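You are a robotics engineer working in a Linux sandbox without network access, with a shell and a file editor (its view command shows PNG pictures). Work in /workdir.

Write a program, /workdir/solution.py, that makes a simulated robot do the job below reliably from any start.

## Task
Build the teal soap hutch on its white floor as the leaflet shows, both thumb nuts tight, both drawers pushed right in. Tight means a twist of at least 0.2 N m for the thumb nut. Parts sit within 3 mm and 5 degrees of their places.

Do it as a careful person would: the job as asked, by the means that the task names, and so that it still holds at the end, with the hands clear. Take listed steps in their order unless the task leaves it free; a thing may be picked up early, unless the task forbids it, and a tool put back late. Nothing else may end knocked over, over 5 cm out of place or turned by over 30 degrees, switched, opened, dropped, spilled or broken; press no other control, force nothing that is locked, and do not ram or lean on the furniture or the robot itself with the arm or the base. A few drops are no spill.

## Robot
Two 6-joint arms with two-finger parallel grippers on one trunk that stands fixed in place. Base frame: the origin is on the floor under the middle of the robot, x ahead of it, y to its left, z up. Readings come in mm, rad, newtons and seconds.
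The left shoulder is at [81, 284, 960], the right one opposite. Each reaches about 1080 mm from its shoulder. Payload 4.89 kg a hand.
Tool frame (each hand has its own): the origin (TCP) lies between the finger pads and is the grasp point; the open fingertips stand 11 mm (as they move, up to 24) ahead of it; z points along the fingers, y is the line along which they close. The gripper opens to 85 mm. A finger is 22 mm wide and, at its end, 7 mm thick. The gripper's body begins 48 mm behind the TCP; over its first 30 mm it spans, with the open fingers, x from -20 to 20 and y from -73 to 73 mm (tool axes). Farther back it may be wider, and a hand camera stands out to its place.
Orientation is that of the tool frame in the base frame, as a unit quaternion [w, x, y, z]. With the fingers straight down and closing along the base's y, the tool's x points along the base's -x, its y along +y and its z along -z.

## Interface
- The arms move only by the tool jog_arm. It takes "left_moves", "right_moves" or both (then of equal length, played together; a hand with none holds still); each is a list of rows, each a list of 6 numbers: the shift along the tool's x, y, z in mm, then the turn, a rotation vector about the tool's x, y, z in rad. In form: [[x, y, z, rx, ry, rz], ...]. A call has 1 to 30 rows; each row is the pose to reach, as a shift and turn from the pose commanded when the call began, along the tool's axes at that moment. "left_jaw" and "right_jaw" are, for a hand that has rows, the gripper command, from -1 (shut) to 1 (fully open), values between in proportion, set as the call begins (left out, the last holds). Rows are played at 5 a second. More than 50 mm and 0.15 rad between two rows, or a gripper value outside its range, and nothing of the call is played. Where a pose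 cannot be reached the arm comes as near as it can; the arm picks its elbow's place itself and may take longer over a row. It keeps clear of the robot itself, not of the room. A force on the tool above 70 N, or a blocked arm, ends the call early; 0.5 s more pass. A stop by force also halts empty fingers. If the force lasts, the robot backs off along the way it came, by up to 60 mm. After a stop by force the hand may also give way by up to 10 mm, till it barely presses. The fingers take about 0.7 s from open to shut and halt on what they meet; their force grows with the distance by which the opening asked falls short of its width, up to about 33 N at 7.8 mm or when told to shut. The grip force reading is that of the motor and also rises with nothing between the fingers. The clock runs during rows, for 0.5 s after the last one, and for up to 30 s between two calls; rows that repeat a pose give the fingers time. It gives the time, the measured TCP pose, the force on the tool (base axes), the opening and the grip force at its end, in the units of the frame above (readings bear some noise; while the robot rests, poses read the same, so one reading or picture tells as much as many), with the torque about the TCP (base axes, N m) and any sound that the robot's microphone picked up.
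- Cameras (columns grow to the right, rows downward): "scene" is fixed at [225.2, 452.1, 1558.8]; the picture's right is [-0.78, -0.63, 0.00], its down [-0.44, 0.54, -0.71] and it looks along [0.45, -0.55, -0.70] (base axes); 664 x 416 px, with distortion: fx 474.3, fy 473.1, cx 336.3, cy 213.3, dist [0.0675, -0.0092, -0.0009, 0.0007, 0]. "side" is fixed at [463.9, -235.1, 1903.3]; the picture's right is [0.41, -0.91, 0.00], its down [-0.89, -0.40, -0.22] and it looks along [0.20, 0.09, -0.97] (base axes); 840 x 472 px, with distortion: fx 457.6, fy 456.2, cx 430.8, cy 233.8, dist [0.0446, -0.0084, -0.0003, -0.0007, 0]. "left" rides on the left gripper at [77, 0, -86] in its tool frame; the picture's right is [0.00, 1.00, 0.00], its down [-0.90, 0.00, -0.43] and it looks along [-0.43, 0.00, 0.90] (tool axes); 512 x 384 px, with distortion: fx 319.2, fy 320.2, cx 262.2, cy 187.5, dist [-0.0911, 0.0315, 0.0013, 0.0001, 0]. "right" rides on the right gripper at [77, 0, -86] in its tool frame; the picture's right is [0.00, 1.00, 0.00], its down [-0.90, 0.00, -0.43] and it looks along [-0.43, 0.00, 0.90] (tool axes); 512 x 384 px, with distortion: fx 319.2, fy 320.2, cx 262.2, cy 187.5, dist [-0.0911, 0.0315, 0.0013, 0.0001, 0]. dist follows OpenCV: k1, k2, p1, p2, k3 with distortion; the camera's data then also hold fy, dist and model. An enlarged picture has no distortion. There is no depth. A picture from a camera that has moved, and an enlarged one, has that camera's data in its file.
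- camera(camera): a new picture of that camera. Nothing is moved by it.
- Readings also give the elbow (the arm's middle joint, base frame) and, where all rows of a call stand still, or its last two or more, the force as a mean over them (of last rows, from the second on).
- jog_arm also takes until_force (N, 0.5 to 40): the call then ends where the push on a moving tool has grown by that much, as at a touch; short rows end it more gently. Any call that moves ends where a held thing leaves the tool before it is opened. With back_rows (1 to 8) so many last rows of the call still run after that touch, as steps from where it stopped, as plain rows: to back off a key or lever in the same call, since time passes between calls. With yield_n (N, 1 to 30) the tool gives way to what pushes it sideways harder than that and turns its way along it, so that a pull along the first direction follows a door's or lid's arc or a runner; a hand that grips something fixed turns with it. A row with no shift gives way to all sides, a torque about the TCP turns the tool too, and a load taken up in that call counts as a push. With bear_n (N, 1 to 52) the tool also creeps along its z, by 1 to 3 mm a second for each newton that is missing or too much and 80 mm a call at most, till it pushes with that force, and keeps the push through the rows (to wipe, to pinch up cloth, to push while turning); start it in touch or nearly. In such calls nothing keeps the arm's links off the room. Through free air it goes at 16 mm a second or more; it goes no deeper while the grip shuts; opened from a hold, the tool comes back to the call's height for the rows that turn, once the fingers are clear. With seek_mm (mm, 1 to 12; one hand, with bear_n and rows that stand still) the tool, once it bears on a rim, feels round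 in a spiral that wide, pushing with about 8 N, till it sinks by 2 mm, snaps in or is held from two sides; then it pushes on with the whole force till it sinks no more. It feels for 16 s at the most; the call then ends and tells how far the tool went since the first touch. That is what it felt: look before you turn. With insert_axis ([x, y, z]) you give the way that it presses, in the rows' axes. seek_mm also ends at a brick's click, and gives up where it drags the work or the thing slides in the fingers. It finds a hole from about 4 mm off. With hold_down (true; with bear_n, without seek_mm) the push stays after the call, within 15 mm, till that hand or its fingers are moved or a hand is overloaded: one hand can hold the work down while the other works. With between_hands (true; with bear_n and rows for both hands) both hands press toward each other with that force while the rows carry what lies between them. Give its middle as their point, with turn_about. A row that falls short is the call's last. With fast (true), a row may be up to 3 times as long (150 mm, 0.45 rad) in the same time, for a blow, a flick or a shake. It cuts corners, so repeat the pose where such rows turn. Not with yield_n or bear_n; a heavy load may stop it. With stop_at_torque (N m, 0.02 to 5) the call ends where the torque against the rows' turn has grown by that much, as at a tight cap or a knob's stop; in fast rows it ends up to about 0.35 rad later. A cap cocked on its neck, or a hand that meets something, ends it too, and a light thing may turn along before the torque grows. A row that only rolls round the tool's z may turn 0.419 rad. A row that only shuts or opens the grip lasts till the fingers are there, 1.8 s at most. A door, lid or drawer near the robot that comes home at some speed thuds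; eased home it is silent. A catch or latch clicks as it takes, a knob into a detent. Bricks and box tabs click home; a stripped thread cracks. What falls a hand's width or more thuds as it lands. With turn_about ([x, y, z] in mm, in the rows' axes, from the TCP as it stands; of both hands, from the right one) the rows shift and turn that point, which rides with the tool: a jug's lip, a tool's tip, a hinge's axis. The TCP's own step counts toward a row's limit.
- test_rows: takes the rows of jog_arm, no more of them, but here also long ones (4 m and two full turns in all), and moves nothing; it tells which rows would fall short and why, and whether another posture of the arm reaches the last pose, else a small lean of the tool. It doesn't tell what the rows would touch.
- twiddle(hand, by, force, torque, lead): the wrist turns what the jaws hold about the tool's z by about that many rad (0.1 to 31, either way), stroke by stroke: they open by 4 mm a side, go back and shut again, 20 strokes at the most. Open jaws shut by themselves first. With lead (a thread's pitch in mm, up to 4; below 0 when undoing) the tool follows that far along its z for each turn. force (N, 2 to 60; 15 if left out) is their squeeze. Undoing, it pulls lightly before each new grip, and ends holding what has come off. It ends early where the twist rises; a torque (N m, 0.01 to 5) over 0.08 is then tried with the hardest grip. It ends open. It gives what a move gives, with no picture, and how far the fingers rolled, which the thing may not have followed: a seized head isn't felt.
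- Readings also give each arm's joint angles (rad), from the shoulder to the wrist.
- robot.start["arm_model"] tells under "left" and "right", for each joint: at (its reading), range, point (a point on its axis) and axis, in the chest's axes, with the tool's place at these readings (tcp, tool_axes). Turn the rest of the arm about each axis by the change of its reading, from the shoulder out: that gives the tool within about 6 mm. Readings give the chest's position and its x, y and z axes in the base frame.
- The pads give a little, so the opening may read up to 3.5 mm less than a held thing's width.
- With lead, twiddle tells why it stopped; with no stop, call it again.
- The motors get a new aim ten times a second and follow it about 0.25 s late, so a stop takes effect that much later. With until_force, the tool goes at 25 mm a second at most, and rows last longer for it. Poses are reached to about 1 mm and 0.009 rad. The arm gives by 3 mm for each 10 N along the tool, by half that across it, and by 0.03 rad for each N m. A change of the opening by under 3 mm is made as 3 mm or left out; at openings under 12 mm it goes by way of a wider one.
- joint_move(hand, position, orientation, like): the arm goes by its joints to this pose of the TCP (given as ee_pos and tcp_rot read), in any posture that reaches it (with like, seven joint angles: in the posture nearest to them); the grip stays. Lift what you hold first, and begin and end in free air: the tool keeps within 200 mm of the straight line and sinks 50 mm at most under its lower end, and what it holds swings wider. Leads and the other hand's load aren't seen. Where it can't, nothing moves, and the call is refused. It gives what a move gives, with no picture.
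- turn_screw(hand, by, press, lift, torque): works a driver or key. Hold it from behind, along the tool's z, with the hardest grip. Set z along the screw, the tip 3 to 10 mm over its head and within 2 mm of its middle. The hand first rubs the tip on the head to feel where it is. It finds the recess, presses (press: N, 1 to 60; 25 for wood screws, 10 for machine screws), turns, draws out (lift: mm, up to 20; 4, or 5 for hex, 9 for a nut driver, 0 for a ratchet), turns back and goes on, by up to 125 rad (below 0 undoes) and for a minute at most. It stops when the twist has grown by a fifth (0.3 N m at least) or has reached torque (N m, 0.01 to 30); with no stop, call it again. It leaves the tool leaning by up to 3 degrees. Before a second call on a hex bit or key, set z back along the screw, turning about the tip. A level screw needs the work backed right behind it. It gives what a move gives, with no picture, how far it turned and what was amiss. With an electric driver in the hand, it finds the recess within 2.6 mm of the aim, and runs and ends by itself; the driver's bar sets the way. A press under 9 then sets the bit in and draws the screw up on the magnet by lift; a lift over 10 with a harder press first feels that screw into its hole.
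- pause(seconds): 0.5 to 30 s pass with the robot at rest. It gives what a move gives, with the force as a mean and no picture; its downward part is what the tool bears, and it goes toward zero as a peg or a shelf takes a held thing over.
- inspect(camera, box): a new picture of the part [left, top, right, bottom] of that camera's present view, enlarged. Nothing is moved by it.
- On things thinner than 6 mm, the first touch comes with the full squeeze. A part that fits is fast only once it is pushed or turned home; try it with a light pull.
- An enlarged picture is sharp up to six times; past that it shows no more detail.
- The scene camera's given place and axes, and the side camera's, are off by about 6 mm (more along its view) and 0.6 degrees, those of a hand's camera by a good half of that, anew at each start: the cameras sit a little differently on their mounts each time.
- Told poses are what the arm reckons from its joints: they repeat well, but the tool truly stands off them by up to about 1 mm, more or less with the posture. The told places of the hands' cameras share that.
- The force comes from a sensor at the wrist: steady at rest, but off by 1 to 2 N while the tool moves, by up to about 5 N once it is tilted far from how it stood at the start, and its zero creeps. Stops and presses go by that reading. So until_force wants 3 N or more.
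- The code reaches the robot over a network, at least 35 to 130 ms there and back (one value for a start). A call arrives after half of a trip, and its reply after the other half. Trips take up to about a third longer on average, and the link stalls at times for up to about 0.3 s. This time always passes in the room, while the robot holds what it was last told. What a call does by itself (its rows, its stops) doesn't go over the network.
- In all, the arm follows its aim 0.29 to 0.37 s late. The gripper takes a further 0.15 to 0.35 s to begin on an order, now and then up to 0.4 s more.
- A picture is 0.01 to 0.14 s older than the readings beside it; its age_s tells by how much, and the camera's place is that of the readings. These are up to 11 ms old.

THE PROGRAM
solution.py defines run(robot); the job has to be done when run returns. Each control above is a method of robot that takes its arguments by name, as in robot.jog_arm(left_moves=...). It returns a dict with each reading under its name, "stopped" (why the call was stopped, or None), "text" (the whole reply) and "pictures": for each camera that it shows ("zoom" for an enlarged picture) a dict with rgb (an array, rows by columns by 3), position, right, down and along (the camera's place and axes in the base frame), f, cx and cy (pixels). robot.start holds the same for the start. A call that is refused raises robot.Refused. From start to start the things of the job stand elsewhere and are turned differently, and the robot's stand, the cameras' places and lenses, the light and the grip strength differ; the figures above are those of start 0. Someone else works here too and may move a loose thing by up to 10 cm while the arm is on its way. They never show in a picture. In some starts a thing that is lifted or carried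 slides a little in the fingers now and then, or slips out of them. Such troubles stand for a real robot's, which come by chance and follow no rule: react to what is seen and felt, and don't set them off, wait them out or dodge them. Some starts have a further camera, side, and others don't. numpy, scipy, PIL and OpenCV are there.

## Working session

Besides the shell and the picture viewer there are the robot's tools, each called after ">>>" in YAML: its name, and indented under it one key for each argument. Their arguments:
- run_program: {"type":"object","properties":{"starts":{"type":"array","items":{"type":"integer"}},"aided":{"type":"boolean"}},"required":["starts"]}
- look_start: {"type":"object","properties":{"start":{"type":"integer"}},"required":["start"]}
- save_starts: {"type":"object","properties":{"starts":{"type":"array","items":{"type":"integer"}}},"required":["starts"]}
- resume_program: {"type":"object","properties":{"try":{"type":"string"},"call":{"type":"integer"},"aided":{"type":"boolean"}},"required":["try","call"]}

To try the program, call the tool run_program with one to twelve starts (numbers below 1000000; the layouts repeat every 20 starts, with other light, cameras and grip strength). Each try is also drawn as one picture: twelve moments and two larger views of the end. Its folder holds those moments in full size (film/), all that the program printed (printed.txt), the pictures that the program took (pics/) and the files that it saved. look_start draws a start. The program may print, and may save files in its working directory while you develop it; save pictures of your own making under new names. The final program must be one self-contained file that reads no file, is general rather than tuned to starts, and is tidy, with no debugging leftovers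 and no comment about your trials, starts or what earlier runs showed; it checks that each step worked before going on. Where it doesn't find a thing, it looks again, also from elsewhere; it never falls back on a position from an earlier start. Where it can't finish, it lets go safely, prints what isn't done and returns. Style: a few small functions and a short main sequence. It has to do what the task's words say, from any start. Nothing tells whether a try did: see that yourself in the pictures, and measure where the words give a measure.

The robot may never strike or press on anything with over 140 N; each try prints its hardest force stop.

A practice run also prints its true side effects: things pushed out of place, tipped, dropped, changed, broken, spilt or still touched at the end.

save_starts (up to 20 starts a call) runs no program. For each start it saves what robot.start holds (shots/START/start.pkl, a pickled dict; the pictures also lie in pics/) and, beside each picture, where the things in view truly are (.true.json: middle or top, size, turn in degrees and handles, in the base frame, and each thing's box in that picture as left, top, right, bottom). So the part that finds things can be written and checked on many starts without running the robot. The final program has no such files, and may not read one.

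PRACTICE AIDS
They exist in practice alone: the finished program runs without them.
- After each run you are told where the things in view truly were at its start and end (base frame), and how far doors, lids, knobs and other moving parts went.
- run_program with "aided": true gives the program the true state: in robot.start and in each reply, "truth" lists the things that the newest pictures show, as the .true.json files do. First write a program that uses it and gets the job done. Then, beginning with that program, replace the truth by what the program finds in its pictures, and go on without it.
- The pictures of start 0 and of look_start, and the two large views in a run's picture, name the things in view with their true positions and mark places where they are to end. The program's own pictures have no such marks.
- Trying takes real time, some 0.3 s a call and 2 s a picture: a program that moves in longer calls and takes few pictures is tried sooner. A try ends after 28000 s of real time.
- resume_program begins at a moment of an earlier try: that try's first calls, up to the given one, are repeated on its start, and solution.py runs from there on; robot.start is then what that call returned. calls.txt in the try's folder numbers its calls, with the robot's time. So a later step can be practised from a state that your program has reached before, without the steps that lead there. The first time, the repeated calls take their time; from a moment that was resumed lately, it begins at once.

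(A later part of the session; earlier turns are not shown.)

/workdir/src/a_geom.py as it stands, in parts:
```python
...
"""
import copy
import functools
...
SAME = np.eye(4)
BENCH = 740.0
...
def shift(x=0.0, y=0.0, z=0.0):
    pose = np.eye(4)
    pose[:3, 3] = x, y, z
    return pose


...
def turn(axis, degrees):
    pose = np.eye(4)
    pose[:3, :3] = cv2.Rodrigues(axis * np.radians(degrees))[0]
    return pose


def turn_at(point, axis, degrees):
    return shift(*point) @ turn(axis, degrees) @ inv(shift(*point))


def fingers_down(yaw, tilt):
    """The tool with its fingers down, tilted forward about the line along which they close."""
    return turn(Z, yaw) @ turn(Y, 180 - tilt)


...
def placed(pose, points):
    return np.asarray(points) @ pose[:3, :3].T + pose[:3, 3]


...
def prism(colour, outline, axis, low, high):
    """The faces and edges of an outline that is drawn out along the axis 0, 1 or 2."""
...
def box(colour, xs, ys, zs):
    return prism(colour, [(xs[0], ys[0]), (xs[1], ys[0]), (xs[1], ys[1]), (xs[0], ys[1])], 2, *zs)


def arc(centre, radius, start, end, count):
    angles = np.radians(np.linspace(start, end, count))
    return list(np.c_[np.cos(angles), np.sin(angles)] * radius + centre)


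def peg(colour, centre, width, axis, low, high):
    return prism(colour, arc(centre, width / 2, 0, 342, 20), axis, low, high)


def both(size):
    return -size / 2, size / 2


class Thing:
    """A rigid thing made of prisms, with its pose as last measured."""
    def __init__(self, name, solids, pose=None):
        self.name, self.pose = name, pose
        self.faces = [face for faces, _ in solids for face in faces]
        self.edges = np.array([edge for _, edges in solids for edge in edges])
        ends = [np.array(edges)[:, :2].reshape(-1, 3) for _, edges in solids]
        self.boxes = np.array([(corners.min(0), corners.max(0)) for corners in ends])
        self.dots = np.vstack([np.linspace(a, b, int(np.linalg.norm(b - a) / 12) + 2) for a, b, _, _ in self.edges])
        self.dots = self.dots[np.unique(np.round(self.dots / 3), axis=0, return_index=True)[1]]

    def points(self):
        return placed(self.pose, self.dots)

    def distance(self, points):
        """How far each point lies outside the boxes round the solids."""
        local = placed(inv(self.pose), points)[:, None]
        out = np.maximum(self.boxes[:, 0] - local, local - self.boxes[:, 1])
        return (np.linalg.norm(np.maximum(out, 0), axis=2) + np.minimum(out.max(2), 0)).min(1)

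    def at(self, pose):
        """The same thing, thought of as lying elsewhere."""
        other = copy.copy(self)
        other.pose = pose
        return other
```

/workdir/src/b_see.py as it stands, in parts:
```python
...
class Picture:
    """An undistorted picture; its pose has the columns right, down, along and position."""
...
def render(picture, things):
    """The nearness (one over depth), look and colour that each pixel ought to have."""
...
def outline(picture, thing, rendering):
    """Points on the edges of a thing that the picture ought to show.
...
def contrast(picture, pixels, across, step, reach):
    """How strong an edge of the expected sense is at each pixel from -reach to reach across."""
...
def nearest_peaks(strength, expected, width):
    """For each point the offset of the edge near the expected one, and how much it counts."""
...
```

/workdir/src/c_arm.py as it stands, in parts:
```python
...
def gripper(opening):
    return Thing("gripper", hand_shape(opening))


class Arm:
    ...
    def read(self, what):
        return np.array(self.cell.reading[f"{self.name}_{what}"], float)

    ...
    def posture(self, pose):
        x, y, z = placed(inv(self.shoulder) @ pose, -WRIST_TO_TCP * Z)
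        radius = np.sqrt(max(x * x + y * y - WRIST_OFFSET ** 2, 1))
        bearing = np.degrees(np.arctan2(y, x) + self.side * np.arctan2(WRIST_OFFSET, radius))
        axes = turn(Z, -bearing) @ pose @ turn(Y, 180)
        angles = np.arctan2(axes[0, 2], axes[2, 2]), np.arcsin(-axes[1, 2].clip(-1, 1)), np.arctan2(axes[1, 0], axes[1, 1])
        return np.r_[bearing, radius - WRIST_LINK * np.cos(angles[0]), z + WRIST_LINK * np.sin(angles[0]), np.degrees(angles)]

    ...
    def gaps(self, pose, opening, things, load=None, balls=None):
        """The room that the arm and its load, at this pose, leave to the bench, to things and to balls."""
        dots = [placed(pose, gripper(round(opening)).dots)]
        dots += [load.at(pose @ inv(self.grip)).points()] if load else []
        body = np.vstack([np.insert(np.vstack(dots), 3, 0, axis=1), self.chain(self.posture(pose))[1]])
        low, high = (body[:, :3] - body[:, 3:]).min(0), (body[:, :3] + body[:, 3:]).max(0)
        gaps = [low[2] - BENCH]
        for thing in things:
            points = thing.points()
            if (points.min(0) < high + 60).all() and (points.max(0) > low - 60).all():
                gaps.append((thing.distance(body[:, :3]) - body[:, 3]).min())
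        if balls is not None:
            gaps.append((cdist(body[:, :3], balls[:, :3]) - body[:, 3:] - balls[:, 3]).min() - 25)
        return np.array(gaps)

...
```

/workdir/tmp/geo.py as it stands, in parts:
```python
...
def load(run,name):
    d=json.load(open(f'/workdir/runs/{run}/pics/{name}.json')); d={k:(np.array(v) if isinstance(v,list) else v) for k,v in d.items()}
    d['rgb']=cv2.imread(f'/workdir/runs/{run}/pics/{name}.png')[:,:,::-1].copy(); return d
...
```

```bash
cd /workdir; cat > src/a2_parts.py <<'E'


# ---------------------------------------------------------------- the parts

HOLES = [(x, y) for y in (-135, 135) for x in (40, -55)]
PEGS = (-54, -18, 18, 54)
FLOOR_TOP, CHEEK_HEIGHT, DOWEL_DEPTH = 18.0, 165.0, 15.0


def floor_shape():
    return [box("white", (-84.9, 85), both(300), (0, 18)), box("teal", (-85, -84.9), both(300), (0, 17.9)),
            box("wood", (-75, 65), both(8), (18, 29.5)),
            *(peg("dark", hole, 8.8, 2, 18, 18.05) for hole in HOLES)]


def strip_shape(dowels):
    return [box("wood", both(30), both(160), (0, 17.5)), *(peg("pale", (0, y), 8, 2, 5, 40) for y in dowels)]


def cheek_shape(inward):
    low = [(-85, 0), (85, 0), (85, 100), (-54, 100), (-54, 86.7), (-66, 86.7), (-66, 100), *arc((-73, 88), 12, 90, 180, 5)]
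    high = [(85, 100), (85, 165), *arc((22, 145), 20, 90, 180, 6), *arc((-33, 135), 35, 0, -90, 8)]
    return [prism("teal", low, 1, *both(15)), prism("teal", high, 1, *both(15)), peg("steel", (35, 0), 5.7, 2, 165, 190),
            box("wood", (-74, 66), (7.5 * inward, 15.5 * inward), (52, 60)),
            box("wood", (70.5, 77.2), (1.5 * inward, 7.52 * inward), (1, 165.02))]


def shelf_shape():
    return [box("white", (-68, 77), both(253), (0, 8.6)), box("white", (-77, -68), both(253), (0, 19.4)),
            box("white", (-40, 77), both(9), (8.6, 41.4))]


def rod_shape():
    return [peg("steel", (0, 0), 9.5, 1, *both(289)), *(peg("steel", (0, 0), 15, 1, s * 144.5, s * 154) for s in (-1, 1))]


def roof_shape():
    return [box("teal", both(75), both(300), (0, 15)), box("teal", (28.5, 37.5), both(220), (15, 43)),
            *(peg("dark", (-12.5, y), 7.5, 2, 15, 15.05) for y in (-135, 135))]


def drawer_shape():
    return [box("teal", (-77, -68), both(121), (0, 49.3)), box("white", (71, 77), both(109), (0, 45)),
            *(box("white", (-68, 77), (s * 54.5, s * 60.5), (0, 45)) for s in (-1, 1)),
            box("white", (-68, 71), both(109), (0, 4)),
            peg("white", (0, 27), 9, 0, -88.5, -77), peg("white", (0, 27), 17, 0, -94, -88.5)]


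def fingertip(opening):
    """How far the fingertips stand ahead of the TCP."""
    return np.sqrt(57 ** 2 - (opening / 2 - 5) ** 2) - 32.6


def hand_shape(opening):
    gap, tip = opening / 2, fingertip(opening)
    finger = [(gap, tip), (gap + 7.5, tip), (gap + 7.5, tip - 8), (gap + 14, tip - 8), (gap + 14, tip - 42), (gap, tip - 42)]
    links = [(gap, tip - 40), (gap + 14, tip - 36), (gap + 32, tip - 42), (62 + 0.12 * opening, -62 - 0.3 * opening),
             (45, -100), (0, -100), (0, -47), (min(gap, 12), -47)]
    return [*(prism("dark", np.array(part) * [side, 1], 0, *both(width))
              for part, width in ((finger, 22), (links, 36)) for side in (-1, 1)),
            box("dark", (58, 95), both(28), (-116, -80)), box("dark", (-54, -30), both(28), (-116, -80)),
            prism("dark", arc((0, 0), 39, 0, 315, 8), 2, -200, -100)]


Grip = collections.namedtuple("Grip", "cost pose width point")


def pinches(points, yaw, width, tilts, cost=0.0):
    """Grips whose fingertips cross one of the points, the first being the best; yaw 0 closes along y."""
    return [Grip(cost + 0.3 * k + (tilt / 40) ** 2, shift(*point) @ fingers_down(yaw + flip, tilt)
                 @ shift(-np.clip(0.3 * tilt, -11, 11), 0, -fingertip(width)), width, np.array(point, float))
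            for k, point in enumerate(points) for flip in (0, 180) for tilt in tilts]


def spins(axis, step):
    return [turn(axis, angle) for angle in range(0, 360, step)]


class Part(Thing):
    """A thing to build in.

    home is its place, seen from the floor. rise lifts it out of where it lies. alike are the turns
    that leave it looking the same. ways gives, for a grip, the ways in as a cost and the part's
    poses, seen from its home.
    """

    def __init__(self, name, solids, home, grips, rise, ways, alike=(SAME,)):
        super().__init__(name, solids)
        self.home, self.grips, self.rise, self.ways, self.alike = shift(*home), grips, rise, ways, alike


def from_above(height):
    return lambda grip: [(0, [shift(z=height), SAME])]


def from_front(distance, height):
    return lambda grip: [(0, [shift(-distance, 0, height), shift(z=height), SAME])]


def panel_ways(grip):
    """Where the arm is too short, the panel enters leaning and the grooves then set it upright in the fingers."""
    return [(lean / 3, [shift(z=CHEEK_HEIGHT + 7) @ turn(Y, -lean), shift(z=CHEEK_HEIGHT - 3) @ turn(Y, -lean),
                        *(shift(z=z) @ turn_at(grip.point, Y, -lean) for z in (CHEEK_HEIGHT - 10, 0))])
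            for lean in range(0, 22, 3)]


def roof_ways(grip):
    """The holes have play enough for the roof to lean a little."""
    return [(lean / 2, [shift(z=z) @ turn_at((-37.5, 0, 0), Y, -lean) for z in (31, 0)]) for lean in (0, 2, 4)]


def dowel(hole):
    return Part("dowel", [peg("pale", (0, 0), 8, 2, 0, 35)], (*hole, FLOOR_TOP - DOWEL_DEPTH),
                pinches([(0, 0, 22)], 0, 8, range(-40, 41, 10))[:9], 30, from_above(DOWEL_DEPTH + 6), spins(Z, 15))


def cheek(name, side):
    return Part(name, cheek_shape(-side), (0, 135 * side, FLOOR_TOP),
                pinches([(18, 0, 138), (-15, 0, 84), (-32, 0, 76)], 0, 15, range(-60, 61, 10)), 45,
                from_above(35 - DOWEL_DEPTH + 6))


def panel():
    return Part("back panel", [box("white", both(6), both(265), (0, 162.5))], (73.8, 0, FLOOR_TOP),
                [grip for y in range(-100, 101, 25) for grip in pinches([(0, y, 142)], 90, 6, range(-60, 61, 10), (y / 70) ** 2)],
                45, panel_ways, spins(Z, 180))


def shelf():
    return Part("shelf", shelf_shape(), (-7, 0, FLOOR_TOP + 60),
                pinches([(x, 0, 15) for x in (0, 15, -15, 30, -25)], 0, 9, range(-30, 31, 10)), 30, from_front(165, 4))


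def rod():
    return Part("rod", rod_shape(), (-60, 0, FLOOR_TOP + 91.5),
                [grip for y in (0, -30, 30) for grip in pinches([(0, y, -10)], 90, 9.5, range(-40, 41, 10), abs(y) / 30)],
                30, lambda grip: [(abs(roll) / 40, [shift(z=z) @ turn(Y, -roll) for z in (20, 0)]) for roll in (0, 15, 30, 45)],
                spins(Z, 180))


def roof():
    tilts = range(-50, 51, 10)
    return Part("roof", roof_shape(), (47.5, 0, FLOOR_TOP + CHEEK_HEIGHT),
                [grip for y in (0, -20, 20, -40, 40) for grip in pinches([(33, y, 19)], 90, 9, tilts, abs(y) / 20)
                 + pinches([(0, y, 3.5)], 90, 75, tilts, 1 + abs(y) / 20)], 30, roof_ways)


def nut(side):
    return Part("thumb nut", [peg("brass", (0, 0), 27, 2, 4, 15.5)], (35, 135 * side, FLOOR_TOP + CHEEK_HEIGHT + 15),
                pinches([(0, 0, 4)], 0, 27, range(-40, 41, 5))[:17], 30, from_above(16), spins(Z, 15))


def drawer(side):
    return Part("drawer", drawer_shape(), (-7, 65.75 * side, FLOOR_TOP),
                pinches([(-72.5, y, 24) for y in (25, -25)], 90, 9, range(-30, 31, 10)), 30,
                lambda grip: [(0, [shift(-165, 0, 3), shift(-55, 0, 3), shift(-55)])])
E
sed -i 's/^import copy/import collections\nimport copy/' src/a_geom.py
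cat > src/d_plan.py <<'E'


# ---------------------------------------------------------------- choosing a hand and a grip

STAND_OFF = 70.0
Plan = collections.namedtuple("Plan", "cost arm grip take way")


def wider(grip):
    return min(grip.width + 14, WIDE)


def strain(arm, poses, near, opening, things):
    """What it costs to go through poses at the edge of the reach, and through near close to things."""
    spare = np.array([arm.spare(pose) for pose in poses])
    if spare.min() < 4:
        return np.inf
    gaps = np.concatenate([arm.gaps(pose, opening, things) for pose in near])
    return np.exp(2 - spare / 14).sum() + np.exp(0.5 - gaps / 4).sum() if gaps.min() > 0.5 else np.inf


def best_take(cell, arm, part, grip):
    """The least strain of taking the part, and the turn that leaves it alike to do it with."""
    options = []
    for alike in part.alike:
        pose = part.pose @ alike @ grip.pose
        near = [pose, pose @ shift(z=-30), pose @ shift(z=-STAND_OFF)]
        options.append((strain(arm, near + [shift(z=part.rise) @ pose], near, wider(grip), cell.things), alike))
    return min(options, key=lambda option: option[0])


def best_way(cell, arm, part, grip):
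    """The least strain of building the part in, and the part's poses on that way."""
    options, others = [], [thing for thing in cell.things if thing is not part]
    for alike, (cost, way) in itertools.product(part.alike, part.ways(grip)):
        way = [cell.floor.pose @ part.home @ pose @ alike for pose in way]
        poses = [pose @ grip.pose for pose in way]
        poses += [poses[-1] @ shift(z=-40), shift(z=12) @ poses[0]]
        options.append((cost + strain(arm, poses, poses[:-1], wider(grip), others + [part.at(way[-1])] * 0), way))
    return min(options, key=lambda option: option[0])


def choose(cell, part):
    """The easiest plan to take a part from where it lies to its home, or None."""
    best = Plan(np.inf, None, None, None, None)
    for grip, arm in itertools.product(sorted(part.grips, key=lambda grip: grip.cost), cell.arms):
        cost, take = best_take(cell, arm, part, grip) if grip.cost < best.cost else (np.inf, None)
        if grip.cost + cost < best.cost:
            more, way = best_way(cell, arm, part, grip)
            best = min(best, Plan(grip.cost + cost + more, arm, grip, take, way), key=lambda plan: plan.cost)
    return best if best.arm else None
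E
cat > tmp/lib.py <<'E'
import glob,pickle,time,json,sys
for f in sorted(glob.glob('/workdir/src/[a-y]_*.py')+glob.glob('/workdir/src/[a-y][0-9]_*.py'),key=lambda f:f.replace('_','0')): exec(compile(open(f).read(),f,'exec'))
np.set_printoptions(precision=1,suppress=True,linewidth=170)
def layout(s):
    T={}
    for f in glob.glob(f'/workdir/shots/{s}/**/*.true.json',recursive=True):
        for t in json.load(open(f))['things']: T[(t['name'],tuple(t['centre']))]=t
    return list(T.values())
FL={}
for ss,f in (((0,1,4,9,13),(850,-130)),((2,3,6,8,10,11,15),(850,-80)),((5,7,14,19),(850,-280)),((12,),(900,-180)),((16,17),(900,-80)),((18,),(900,-130))):
    for s in ss: FL[s]=f
E
cat > tmp/feas.py <<'E'
from lib import *
class C: pass
def nominal(s):
    c=C(); c.reading=pickle.load(open(f'/workdir/shots/{s}/start.pkl','rb')); c.arms=[Arm(c,'left',1),Arm(c,'right',-1)]
    F=shift(*FL[s],740); c.floor=Thing('floor',floor_shape(),F); T=layout(s)
    P=lambda t:shift(*t['centre'][:2],740)@turn(Z,t['yaw']+90)
    get=lambda n:sorted([t for t in T if t['name']==n],key=lambda t:t['centre'][1])
    parts=[]
    def add(p,pose): p.pose=pose; parts.append(p)
    for h,y in zip(HOLES,PEGS): add(dowel(h),F@shift(-200,355+y,5))
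    add(cheek('right cheek',-1),F@shift(-20,279.5,5)); add(cheek('left cheek',1),F@shift(-20,349.5,5))
    add(panel(),F@shift(-15,415,5)@turn(Z,90))
    for t in get('divided shelf')[:1]: add(shelf(),P(t))
    add(rod(),F@shift(-5,215,29)@turn(Z,90))
    for t in get('hutch roof')[:1]: add(roof(),P(t))
    for t,side in zip(get('thumb nut'),(-1,1)): add(nut(side),P(t))
    for t,side in zip(get('token drawer')[::-1],(1,-1)): add(drawer(side),P(t)@shift(8.5))
    c.things=[c.floor,Thing('strip',strip_shape(()),F@shift(-200,355))]+parts
    return c,parts
if __name__=='__main__':
  for s in map(int,sys.argv[1:]):
    c,parts=nominal(s); o=f'{s} {FL[s]}'
    for p in parts:
        t0=time.time(); pl=choose(c,p); dt=time.time()-t0
        if pl is None: o+=f'\n   {p.name}: NONE'
        else:
            a=pl.arm; tk=p.pose@pl.take@pl.grip.pose; tilt=np.degrees(np.arccos(-pl.grip.pose[2,2])); lean=np.degrees(np.arccos(min(1,pl.way[0][2,2])))
            o+=f'\n   {p.name}: {a.name} cost {pl.cost:.1f} pt {pl.grip.point} tilt {tilt:.0f} lean {lean:.0f} spare {a.spare(tk):.0f}/{min(a.spare(w@pl.grip.pose) for w in pl.way):.0f} roll {a.posture(tk)[5]:.0f}/{a.posture(pl.way[-1]@pl.grip.pose)[5]:.0f} {dt:.1f}s'
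        p.pose=c.floor.pose@p.home
    print(o)
E
cd tmp; python feas.py 0 12 16
```

```text
0 (850, -130)
   dowel: right cost 0.9 pt [ 0.  0. 22.] tilt 0 lean 0 spare 89/77 roll 54/74 1.8s
   dowel: right cost 1.0 pt [ 0.  0. 22.] tilt 10 lean 0 spare 95/179 roll 54/92 1.7s
   dowel: left cost 1.3 pt [ 0.  0. 22.] tilt 20 lean 0 spare 274/78 roll 103/-12 2.0s
   dowel: left cost 1.0 pt [ 0.  0. 22.] tilt 10 lean 0 spare 230/122 roll 1/-10 1.6s
   right cheek: right cost 1.9 pt [ 18.   0. 138.] tilt 40 lean 0 spare 60/233 roll -27/-1 0.2s
   left cheek: left cost 1.1 pt [ 18.   0. 138.] tilt 20 lean 0 spare 177/67 roll 5/19 0.1s
   back panel: right cost 10.2 pt [  0.  50. 142.] tilt 60 lean 6 spare 27/36 roll 153/-74 2.7s
   shelf: right cost 0.8 pt [ 0.  0. 15.] tilt 10 lean 0 spare 107/121 roll 0/-12 0.1s
   rod: right cost 3.4 pt [  0. -30. -10.] tilt 20 lean 0 spare 84/161 roll 154/-93 3.1s
   roof: right cost 6.0 pt [0.  0.  3.5] tilt 20 lean 2 spare 292/37 roll -97/-95 2.6s
   thumb nut: right cost 1.6 pt [0. 0. 4.] tilt 10 lean 0 spare 171/88 roll -20/-2 4.2s
   thumb nut: left cost 2.1 pt [0. 0. 4.] tilt 30 lean 0 spare 252/93 roll -0/-12 3.4s
   drawer: right cost 2.4 pt [-72.5  25.   24. ] tilt 10 lean 0 spare 254/186 roll -75/-107 0.2s
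   drawer: right cost 2.4 pt [-72.5  25.   24. ] tilt 0 lean 0 spare 230/221 roll 32/-100 0.2s
12 (900, -180)
   dowel: right cost 1.1 pt [ 0.  0. 22.] tilt 10 lean 0 spare 115/80 roll 61/2 1.9s
   dowel: right cost 1.0 pt [ 0.  0. 22.] tilt 10 lean 0 spare 92/147 roll 59/80 2.1s
   dowel: right cost 1.5 pt [ 0.  0. 22.] tilt 30 lean 0 spare 120/83 roll 59/15 1.8s
   dowel: right cost 1.2 pt [ 0.  0. 22.] tilt 20 lean 0 spare 96/137 roll 8/14 2.0s
   right cheek: right cost 2.0 pt [-32.   0.  76.] tilt 30 lean 0 spare 73/220 roll -26/2 0.2s
   left cheek: left cost 1.9 pt [ 18.   0. 138.] tilt 40 lean 0 spare 183/63 roll 7/19 0.1s
   back panel: right cost 13.5 pt [  0. -50. 142.] tilt 50 lean 18 spare 27/27 roll -28/105 1.7s
   shelf: right cost 1.0 pt [ 0.  0. 15.] tilt 10 lean 0 spare 76/91 roll 15/-7 0.1s
   rod: right cost 3.5 pt [  0. -30. -10.] tilt 20 lean 0 spare 71/122 roll 158/-89 2.3s
   roof: NONE
   thumb nut: right cost 1.9 pt [0. 0. 4.] tilt 20 lean 0 spare 295/93 roll -10/2 2.9s
   thumb nut: right cost 2.2 pt [0. 0. 4.] tilt 35 lean 0 spare 162/82 roll -16/-0 3.0s
   drawer: right cost 2.4 pt [-72.5  25.   24. ] tilt 10 lean 0 spare 291/162 roll -82/-102 0.2s
   drawer: right cost 2.4 pt [-72.5  25.   24. ] tilt 0 lean 0 spare 281/190 roll -56/-95 0.2s
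16 (900, -80)
   dowel: right cost 1.3 pt [ 0.  0. 22.] tilt 20 lean 0 spare 77/103 roll 57/11 2.2s
   dowel: right cost 1.5 pt [ 0.  0. 22.] tilt 20 lean 0 spare 73/132 roll 23/-70 2.1s
   dowel: left cost 1.5 pt [ 0.  0. 22.] tilt 30 lean 0 spare 239/86 roll 102/-1 1.3s
   dowel: left cost 1.0 pt [ 0.  0. 22.] tilt 10 lean 0 spare 270/100 roll -4/-14 1.2s
   right cheek: right cost 3.6 pt [-32.   0.  76.] tilt 50 lean 0 spare 43/241 roll -26/-4 0.2s
   left cheek: left cost 1.2 pt [ 18.   0. 138.] tilt 30 lean 0 spare 179/82 roll 1/15 0.1s
   back panel: NONE
   shelf: right cost 1.3 pt [ 0.  0. 15.] tilt 20 lean 0 spare 65/95 roll 11/-14 0.1s
   rod: left cost 3.8 pt [  0. -30. -10.] tilt 30 lean 0 spare 179/64 roll 11/-73 1.3s
   roof: NONE
   thumb nut: right cost 2.0 pt [0. 0. 4.] tilt 25 lean 0 spare 196/98 roll -20/11 2.6s
   thumb nut: left cost 2.3 pt [0. 0. 4.] tilt 35 lean 0 spare 257/86 roll -29/-0 1.6s
   drawer: right cost 2.4 pt [-72.5  25.   24. ] tilt 10 lean 0 spare 240/118 roll -72/-109 0.3s
   drawer: right cost 2.4 pt [-72.5  25.   24. ] tilt 0 lean 0 spare 134/156 roll 144/-103 0.2s
```

```bash
cd /workdir/tmp; cat > dbg.py <<'E'
from feas import *
for s in (12,16):
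  c,parts=nominal(s)
  for p in parts:
    if p.name in('roof','back panel'):
        print(s,p.name,p.pose[:3,3]); rows=[]
        for a in c.arms:
          for g in p.grips:
            tk=[(a.spare(p.pose@al@g.pose),a.spare(shift(z=p.rise)@p.pose@al@g.pose),a.gaps(p.pose@al@g.pose,wider(g),c.things).min()) for al in p.alike]
            tk=max(tk)
            if tk[0]<0: continue
            for al in p.alike:
              for k,(cost,way) in enumerate(p.ways(g)):
                P=[c.floor.pose@p.home@w@al@g.pose for w in way]; sp=[a.spare(x) for x in P]
                if min(sp)>-10: rows.append((k,-min(sp),a.name,g.point,np.round(np.degrees(np.arcsin(g.pose[1,2]))),g.pose[0,1].round(),np.array(tk),np.array(sp),a.gaps(P[-1],wider(g),[t for t in c.things if t is not p]).min().round()))
        rows.sort(key=lambda r:r[:2]); last={}
        for r in rows:
            last[r[0]]=last.get(r[0],0)+1
            if last[r[0]]<=3: print('  ',*r[:1],*r[2:])
    p.pose=c.floor.pose@p.home
E
python dbg.py
```

```text
12 back panel [885. 235. 745.]
   3 right [  0. -25. 142.] 60.0 1.0 [16.2 15.5  4.7] [12.7 15.9 -3.5 29.4] -6.0
   3 right [  0.  25. 142.] -60.0 -1.0 [16.2 15.5  4.7] [12.7 15.9 -3.5 29.4] -6.0
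   3 right [  0.  25. 142.] -60.0 1.0 [16.2 15.5  6.6] [12.7 15.9 -3.5 29.4] -4.0
   4 right [  0. -25. 142.] 50.0 -1.0 [9.4 6.  7. ] [29.2 32.7  6.  42.8] -1.0
   4 right [  0. -25. 142.] 50.0 1.0 [9.4 6.  7. ] [29.2 32.7  6.  42.8] 7.0
   4 right [  0.  25. 142.] -50.0 -1.0 [9.4 6.  7. ] [29.2 32.7  6.  42.8] 7.0
   5 right [  0.  25. 142.] -50.0 1.0 [9.4 6.  7. ] [47.5 50.9 16.7 52.6] -1.0
   5 right [  0. -25. 142.] 50.0 -1.0 [9.4 6.  7. ] [47.5 50.9 16.7 52.6] -1.0
   5 right [  0. -25. 142.] 50.0 1.0 [9.4 6.  7. ] [47.5 50.9 16.7 52.6] 6.0
   6 right [  0. -25. 142.] 50.0 -1.0 [9.4 6.  7. ] [65.7 69.1 27.3 62. ] -1.0
   6 right [  0. -25. 142.] 50.0 1.0 [9.4 6.  7. ] [65.7 69.1 27.3 62. ] 4.0
   6 right [  0.  25. 142.] -50.0 -1.0 [9.4 6.  7. ] [65.7 69.1 27.3 62. ] 4.0
   7 right [   0. -100.  142.] 30.0 1.0 [21.3 13.2  7. ] [84.4 88.3 39.7 82.6] -2.0
   7 right [  0. 100. 142.] -30.0 -1.0 [21.3 13.2  7. ] [84.4 88.3 39.7 82.6] -2.0
   7 right [  0. 100. 142.] -30.0 1.0 [21.3 13.2  7. ] [84.4 88.3 39.7 82.6] -2.0
12 roof [ 759. -180.  740.]
   0 right [0.  0.  3.5] 50.0 -1.0 [135.8 135.8  -6.8] [16.9 23.4] -1.0
   0 right [0.  0.  3.5] 50.0 1.0 [135.8 135.8  -3.8] [16.9 23.4] 16.0
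   0 right [  0.  -20.    3.5] 50.0 -1.0 [137.5 137.5  -6.8] [16.9 23.4] -1.0
   1 right [  0.  -20.    3.5] 50.0 -1.0 [137.5 137.5  -6.8] [23.8 30.4] -1.0
   1 right [  0.  -20.    3.5] 50.0 1.0 [137.5 137.5  -3.8] [23.8 30.4] 14.0
   1 right [0.  0.  3.5] 50.0 -1.0 [135.8 135.8  -6.8] [23.8 30.2] -1.0
   2 right [  0.  -20.    3.5] 50.0 -1.0 [137.5 137.5  -6.8] [30.8 37.3] -0.0
   2 right [  0.  -20.    3.5] 50.0 1.0 [137.5 137.5  -3.8] [30.8 37.3] 15.0
   2 right [0.  0.  3.5] 50.0 -1.0 [135.8 135.8  -6.8] [30.6 37. ] -1.0
16 back panel [885. 335. 745.]
   4 left [   0. -100.  142.] 60.0 -1.0 [180.7 180.7   7. ] [20.  22.7 -4.5 20.2] -7.0
   4 left [  0. 100. 142.] -60.0 1.0 [180.7 180.7   7. ] [20.  22.7 -4.5 20.2] -7.0
   4 left [  0. -75. 142.] 60.0 -1.0 [180.7 180.7   7. ] [14.7 17.3 -9.9 13.9] -5.0
   5 left [   0. -100.  142.] 60.0 -1.0 [180.7 180.7   7. ] [34.6 37.3  2.6 26.2] -7.0
   5 left [  0. 100. 142.] -60.0 1.0 [180.7 180.7   7. ] [34.6 37.3  2.6 26.2] -7.0
   5 left [  0. -75. 142.] 60.0 -1.0 [180.7 180.7   7. ] [28.9 31.5 -3.1 19.6] -5.0
   6 left [   0. -100.  142.] 60.0 -1.0 [180.7 180.7   7. ] [48.9 51.5  9.4 31.8] -7.0
   6 left [  0. 100. 142.] -60.0 1.0 [180.7 180.7   7. ] [48.9 51.5  9.4 31.8] -7.0
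   6 left [   0. -100.  142.] 50.0 -1.0 [233.2 233.2   7. ] [43.4 46.4  5.1 34.2] -7.0
   7 left [   0. -100.  142.] 60.0 -1.0 [180.7 180.7   7. ] [62.8 65.3 15.8 37.1] -7.0
   7 left [  0. 100. 142.] -60.0 1.0 [180.7 180.7   7. ] [62.8 65.3 15.8 37.1] -7.0
   7 left [   0. -100.  142.] 50.0 -1.0 [233.2 233.2   7. ] [59.3 62.3 13.6 41.4] -7.0
16 roof [731. -72. 740.]
   0 right [  0.  -40.    3.5] 50.0 -1.0 [132.2 132.2  -3.8] [13.7 19.8] 5.0
   0 right [  0.  -40.    3.5] 50.0 1.0 [132.2 132.2  -3.8] [13.7 19.8] 6.0
   0 right [  0.  -20.    3.5] 50.0 -1.0 [132.7 132.7  -6.8] [11.7 17.7] -1.0
   1 right [  0.  -40.    3.5] 50.0 -1.0 [132.2 132.2  -3.8] [20.3 26.4] 6.0
   1 right [  0.  -40.    3.5] 50.0 1.0 [132.2 132.2  -3.8] [20.3 26.4] 7.0
   1 right [  0.  -20.    3.5] 50.0 -1.0 [132.7 132.7  -6.8] [18.2 24.1] -1.0
   2 right [  0.  -40.    3.5] 50.0 -1.0 [132.2 132.2  -3.8] [26.9 32.9] 7.0
   2 right [  0.  -40.    3.5] 50.0 1.0 [132.2 132.2  -3.8] [26.9 32.9] 8.0
   2 right [  0.  -20.    3.5] 50.0 -1.0 [132.7 132.7  -6.8] [24.6 30.5] -0.0
```

```bash
cd /workdir; python - <<'E'
p='src/a2_parts.py'; s=open(p).read()
s=s.replace("links = [(gap, tip - 40), (gap + 14, tip - 36),","links = [(gap, tip - 43), (gap + 14, tip - 36),").replace("(0, -47), (min(gap, 12), -47)]","(0, -47), (0.7 * gap, -47)]")
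s=s.replace('''    return [(lean / 3, [shift(z=CHEEK_HEIGHT + 7) @ turn(Y, -lean), shift(z=CHEEK_HEIGHT - 3) @ turn(Y, -lean),
                        *(shift(z=z) @ turn_at(grip.point, Y, -lean) for z in (CHEEK_HEIGHT - 10, 0))])
            for lean in range(0, 22, 3)]''','''    return [(lean / 2 + short / 8, [*(shift(z=CHEEK_HEIGHT + z) @ turn(Y, -lean) for z in (7, -3)),
                                    *(shift(z=z) @ turn_at(grip.point, Y, -lean) for z in (CHEEK_HEIGHT - 15, short))])
            for lean in range(0, 22, 3) for short in (0, 12, 24)]''')
s=s.replace('''                [grip for y in (0, -20, 20, -40, 40) for grip in pinches([(33, y, 19)], 90, 9, tilts, abs(y) / 20)
                 + pinches([(0, y, 3.5)], 90, 75, tilts, 1 + abs(y) / 20)], 30, roof_ways)''','''                [grip for y in range(-90, 91, 30) for grip in pinches([(33, y, 19)], 90, 9, tilts, (y / 40) ** 2)
                 + pinches([(0, y, 3.5)], 90, 75, tilts, 1 + (y / 40) ** 2)], 30, roof_ways)''')
open(p,'w').write(s)
p='src/d_plan.py'; s=open(p).read()
s=s.replace(" + [part.at(way[-1])] * 0","").replace("poses += [poses[-1] @ shift(z=-40), shift(z=12) @ poses[0]]","poses += [poses[-1] @ shift(z=-40), shift(z=8) @ poses[0]]")
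open(p,'w').write(s)
E
cd tmp; sed -i "s/        t0=time.time(); pl=choose(c,p); dt=time.time()-t0/        if p.name in ('dowel','thumb nut'): p.pose=c.floor.pose@p.home; continue\n        t0=time.time(); pl=choose(c,p); dt=time.time()-t0/" feas.py
(python feas.py 0 2 5 7 > f1.txt &  python feas.py 12 16 17 18 > f2.txt; wait); cat f1.txt f2.txt | grep -v "cheek\|drawer.*cost [0-3]"
```

```text
0 (850, -130)
   back panel: right cost 11.2 pt [  0.  50. 142.] tilt 60 lean 6 spare 27/38 roll 153/-74 6.9s
   shelf: right cost 0.8 pt [ 0.  0. 15.] tilt 10 lean 0 spare 107/121 roll 0/-12 0.1s
   rod: right cost 3.4 pt [  0. -30. -10.] tilt 20 lean 0 spare 84/161 roll 154/-93 2.8s
   roof: right cost 4.7 pt [0.  0.  3.5] tilt 30 lean 0 spare 252/41 roll -94/-93 2.5s
2 (850, -80)
   back panel: left cost 11.4 pt [  0. -50. 142.] tilt 50 lean 12 spare 233/22 roll -3/-78 5.3s
   shelf: right cost 4.6 pt [ 0.  0. 15.] tilt 0 lean 0 spare 76/27 roll 11/166 0.2s
   rod: left cost 3.5 pt [  0. -30. -10.] tilt 20 lean 0 spare 196/88 roll 12/-70 2.1s
   roof: right cost 6.9 pt [  0.  -30.    3.5] tilt 30 lean 0 spare 252/37 roll -94/-94 3.2s
5 (850, -280)
   back panel: right cost 7.3 pt [  0.   0. 142.] tilt 40 lean 9 spare 79/37 roll 154/-76 17.6s
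   shelf: right cost 0.8 pt [ 0.  0. 15.] tilt 10 lean 0 spare 103/163 roll 22/-0 0.1s
   rod: right cost 3.0 pt [  0. -30. -10.] tilt 0 lean 0 spare 91/169 roll -16/92 2.3s
   roof: NONE
7 (850, -280)
   back panel: right cost 7.3 pt [  0.   0. 142.] tilt 40 lean 9 spare 79/37 roll 154/-76 18.2s
   shelf: right cost 0.8 pt [ 0.  0. 15.] tilt 10 lean 0 spare 94/163 roll 23/-0 0.1s
   rod: right cost 3.0 pt [  0. -30. -10.] tilt 0 lean 0 spare 91/169 roll -16/92 2.4s
   roof: right cost 3.7 pt [0.  0.  3.5] tilt 20 lean 0 spare 264/49 roll 83/-84 2.4s
12 (900, -180)
   back panel: right cost 16.3 pt [  0. -50. 142.] tilt 50 lean 18 spare 27/28 roll -28/105 4.9s
   shelf: right cost 1.0 pt [ 0.  0. 15.] tilt 10 lean 0 spare 76/91 roll 15/-7 0.1s
   rod: right cost 3.5 pt [  0. -30. -10.] tilt 20 lean 0 spare 71/122 roll 158/-89 2.4s
   roof: NONE
16 (900, -80)
   back panel: left cost 22.7 pt [  0. -75. 142.] tilt 50 lean 21 spare 241/8 roll -3/-81 2.7s
   shelf: right cost 1.3 pt [ 0.  0. 15.] tilt 20 lean 0 spare 65/95 roll 11/-14 0.1s
   rod: left cost 3.8 pt [  0. -30. -10.] tilt 30 lean 0 spare 179/64 roll 11/-73 1.4s
   roof: right cost 15.3 pt [  0.  -90.    3.5] tilt 40 lean 4 spare 192/24 roll -90/-87 3.0s
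17 (900, -80)
   back panel: left cost 22.6 pt [  0. -75. 142.] tilt 50 lean 21 spare 241/8 roll -3/-81 2.6s
   shelf: right cost 1.1 pt [ 0.  0. 15.] tilt 20 lean 0 spare 99/95 roll 9/-14 0.1s
   rod: left cost 3.8 pt [  0. -30. -10.] tilt 30 lean 0 spare 179/64 roll 11/-73 1.4s
   roof: right cost 18.5 pt [  0.  -90.    3.5] tilt 30 lean 4 spare 252/16 roll -92/-90 3.3s
18 (900, -130)
   back panel: right cost 24.5 pt [  0. 100. 142.] tilt 60 lean 15 spare 27/14 roll 153/-67 3.1s
   shelf: NONE
   rod: right cost 3.6 pt [  0. -30. -10.] tilt 30 lean 0 spare 70/124 roll 156/-90 2.1s
   roof: right cost 14.8 pt [  0.  -60.    3.5] tilt 30 lean 4 spare 254/18 roll -100/-88 3.1s
```

```bash
cd /workdir/tmp; cat > dbg.py <<'E'
from feas import *
for s,n in ((5,'roof'),(12,'roof'),(18,'shelf')):
  c,parts=nominal(s)
  for p in parts:
    if p.name==n:
        print(s,p.name,p.pose[:3,3]-c.floor.pose[:3,3],np.degrees(np.arctan2(p.pose[1,0],p.pose[0,0]))); rows=[]
        a=c.arms[1]
        for g in p.grips:
            P=p.pose@g.pose; W=[c.floor.pose@p.home@w@g.pose for w in p.ways(g)[-1][1]]
            r=(a.spare(P),min(a.spare(w) for w in W),a.gaps(P,wider(g),c.things).min())
            rows.append((-min(r[0],r[1],r[2]*3),g.point,np.round(np.degrees(np.arccos(-g.pose[2,2]))),np.array(r),a.posture(P)[5].round(),a.posture(W[-1])[5].round()))
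        rows.sort(key=lambda r:r[0])
        for r in rows[:5]: print('  ',*r[1:])
    p.pose=c.floor.pose@p.home
for s in range(20):
    c,parts=nominal(s); print(s,*[f"{p.name[:5]}{(p.pose[:2,3]-c.floor.pose[:2,3]).round()}{np.degrees(np.arctan2(p.pose[1,0],p.pose[0,0])):.0f}" for p in parts if p.name in('roof','shelf')])
E
python dbg.py
```

```text
5 roof [-154.   21.    0.] -1.0
   [33. 90. 19.] 30.0 [249.3  28.5  -0.1] 90.0 92.0
   [33. 90. 19.] 30.0 [249.3  28.5  -0.1] -90.0 -88.0
   [33. 60. 19.] 30.0 [252.2  31.   -0.5] 93.0 95.0
   [33. 60. 19.] 30.0 [252.2  31.   -0.5] -87.0 -85.0
   [33. 60. 19.] 40.0 [193.4  37.4  -0.9] 97.0 99.0
12 roof [-141.    0.    0.] 1.0
   [  0.  -30.    3.5] 10.0 [208.5   3.8  -1.3] 88.0 88.0
   [  0.  -30.    3.5] 10.0 [208.5   3.8  -1.3] -92.0 -92.0
   [0.  0.  3.5] 10.0 [201.3  -2.1  -1.3] 86.0 86.0
   [0.  0.  3.5] 10.0 [201.3  -2.1  -1.3] -94.0 -94.0
   [  0.  -30.    3.5] 30.0 [222.4  20.   -1.3] 95.0 93.0
18 shelf [  75. -327.    0.] 178.0
   [ 0.  0. 15.] 0.0 [8.9 2.7 6.8] 9.0 170.0
   [15.  0. 15.] 0.0 [24.   1.7  6.8] 9.0 170.0
   [30.  0. 15.] 0.0 [39.1  0.7  6.8] 9.0 170.0
   [-25.   0.  15.] 10.0 [27.2  0.5  5.4] 9.0 170.0
   [-15.   0.  15.] 10.0 [37.3 -0.1  5.4] 9.0 170.0
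0 shelf[  70. -321.]-11 roof[-181.  -10.]-1
1 shelf[  60. -309.]-5 roof[-180.  -12.]1
2 shelf[  58. -306.]-176 roof[-165.   -3.]1
3 shelf[  52. -343.]0 roof[-168.   -7.]-6
4 shelf[  54. -326.]1 roof[-176.    7.]-5
5 shelf[  55. -325.]0 roof[-154.   21.]-1
6 shelf[  41. -296.]-1 roof[-143.  -14.]0
7 shelf[  61. -339.]0 roof[-171.   41.]-175
8 shelf[  66. -353.]2 roof[-165.    7.]0
9 shelf[  68. -355.]-3 roof[-154.   -4.]2
10 shelf[  52. -306.]-3 roof[-186.   -1.]-2
11 shelf[  58. -316.]2 roof[-193.   -5.]-1
12 shelf[  49. -315.]1 roof[-141.    0.]1
13 shelf[  53. -325.]-2 roof[-190.   -3.]1
14 shelf[  61. -312.]-2 roof[-148.   18.]-1
15 shelf[  83. -371.]10 roof[-182.  -15.]3
16 shelf[ 102. -358.]1 roof[-169.    8.]-3
17 shelf[  69. -349.]0 roof[-194.   10.]-1
18 shelf[  75. -327.]178 roof[-172.  -13.]-12
19 shelf[  55. -325.]0 roof[-173.  -14.]5
```

```bash
cd /workdir; python - <<'E'
p='src/a_geom.py'; s=open(p).read()
s=s.replace('''    def points(self):
        return placed(self.pose, self.dots)
''','''        self.corners = np.array(list(itertools.product(*zip(self.dots.min(0), self.dots.max(0)))))

    def points(self):
        return placed(self.pose, self.dots)
''').replace("return_index=True)[1]]\n\n        self.corners","return_index=True)[1]]\n        self.corners")
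open(p,'w').write(s)
p='src/c_arm.py'; s=open(p).read()
s=s.replace('''            points = thing.points()
            if (points.min(0) < high + 60).all() and (points.max(0) > low - 60).all():
                gaps.append((thing.distance(body[:, :3]) - body[:, 3]).min())
''','''            corners = placed(thing.pose, thing.corners)
            close = body[((low < corners.max(0) + 50) & (high > corners.min(0) - 50)).all(1)]
            if len(close):
                gaps.append((thing.distance(close[:, :3]) - close[:, 3]).min())
''').replace('''        low, high = (body[:, :3] - body[:, 3:]).min(0), (body[:, :3] + body[:, 3:]).max(0)
        gaps = [low[2] - BENCH]''','''        low, high = body[:, :3] - body[:, 3:], body[:, :3] + body[:, 3:]
        gaps = [low[:, 2].min() - BENCH]''')
open(p,'w').write(s)
E
cat > tmp/ov.py <<'E'
from lib import *
def tool(r,h):
    q=r[h+'_tcp_rot']; T=shift(*r[h+'_ee_pos']); T[:3,:3]=Rotation.from_quat([*q[1:],q[0]]).as_matrix(); return T
def pic(x,m=SAME):
    p=Picture(x,m); p.hands=[gripper(round(min(85,x['read'][h+'_opening']))).at(tool(x['read'],h)) for h in ('left','right')]; return p
def overlay(p,things,rgb,k=2):
    im=cv2.resize(rgb[:,:,::-1],None,fx=k,fy=k,interpolation=cv2.INTER_CUBIC); r=render(p,things)
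    for t in things:
        pts,px,ac,st,ap=outline(p,t,r)
        if not len(pts): continue
        o,w=nearest_peaks(contrast(p,px,ac,st,4),np.zeros(len(px)),0.8)
        for q,ww in zip(px,w):
            u,v=np.round((q+.5)*k-.5).astype(int); im[v:v+k,u:u+k]=(0,255,0) if ww>0.2 else (0,0,255)
    return im[::-1,::-1].copy()
if __name__=='__main__':
    from feas import nominal
    sh,T,f=pickle.load(open('/workdir/runs/008_start16/shots.pkl','rb')); c,parts=nominal(16)
    ps=[pic(x) for x in (sh[3],sh[-1])]; use=[t for t in c.things if t.name in('floor','left cheek','right cheek','back panel','strip','rod')]
    for _ in range(2): fit(ps,c.things,{},use,wobble=(3,.006))
    def on(p,x,y,z):
        u,v=511-x/1.3,383-y/1.3; r=p.pose[:3,:3]@np.r_[(np.array([u,v])-p.centre)/p.f,1]; return p.pose[:3,3]+r*(z-p.pose[2,3])/r[2]-c.floor.pose[:3,3]
    F=c.floor.pose
    comb=Thing('comb',[box('wood',(x-8,x+8),(255,440),(0,35)) for x in (-55,25)],F); rest=Thing('r',[box('wood',(x-8,x+8),(192,238),(0,32)) for x in (-100,90)],F)
    jig=Thing('j',[box('wood',(sx*60,sx*103),(sy*125,sy*168),(0,10)) for sx in(-1,1) for sy in (-1,1)],F)
    cv2.imwrite('m1.png',np.hstack([overlay(p,c.things+[comb,rest,jig],x['rgb'])[150:700,(150,0)[i]:(1024,850)[i]] for i,(p,x) in enumerate(zip(ps,(sh[3],sh[-1])))]))
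E
cd tmp; python ov.py
```

```text
(no output)
```

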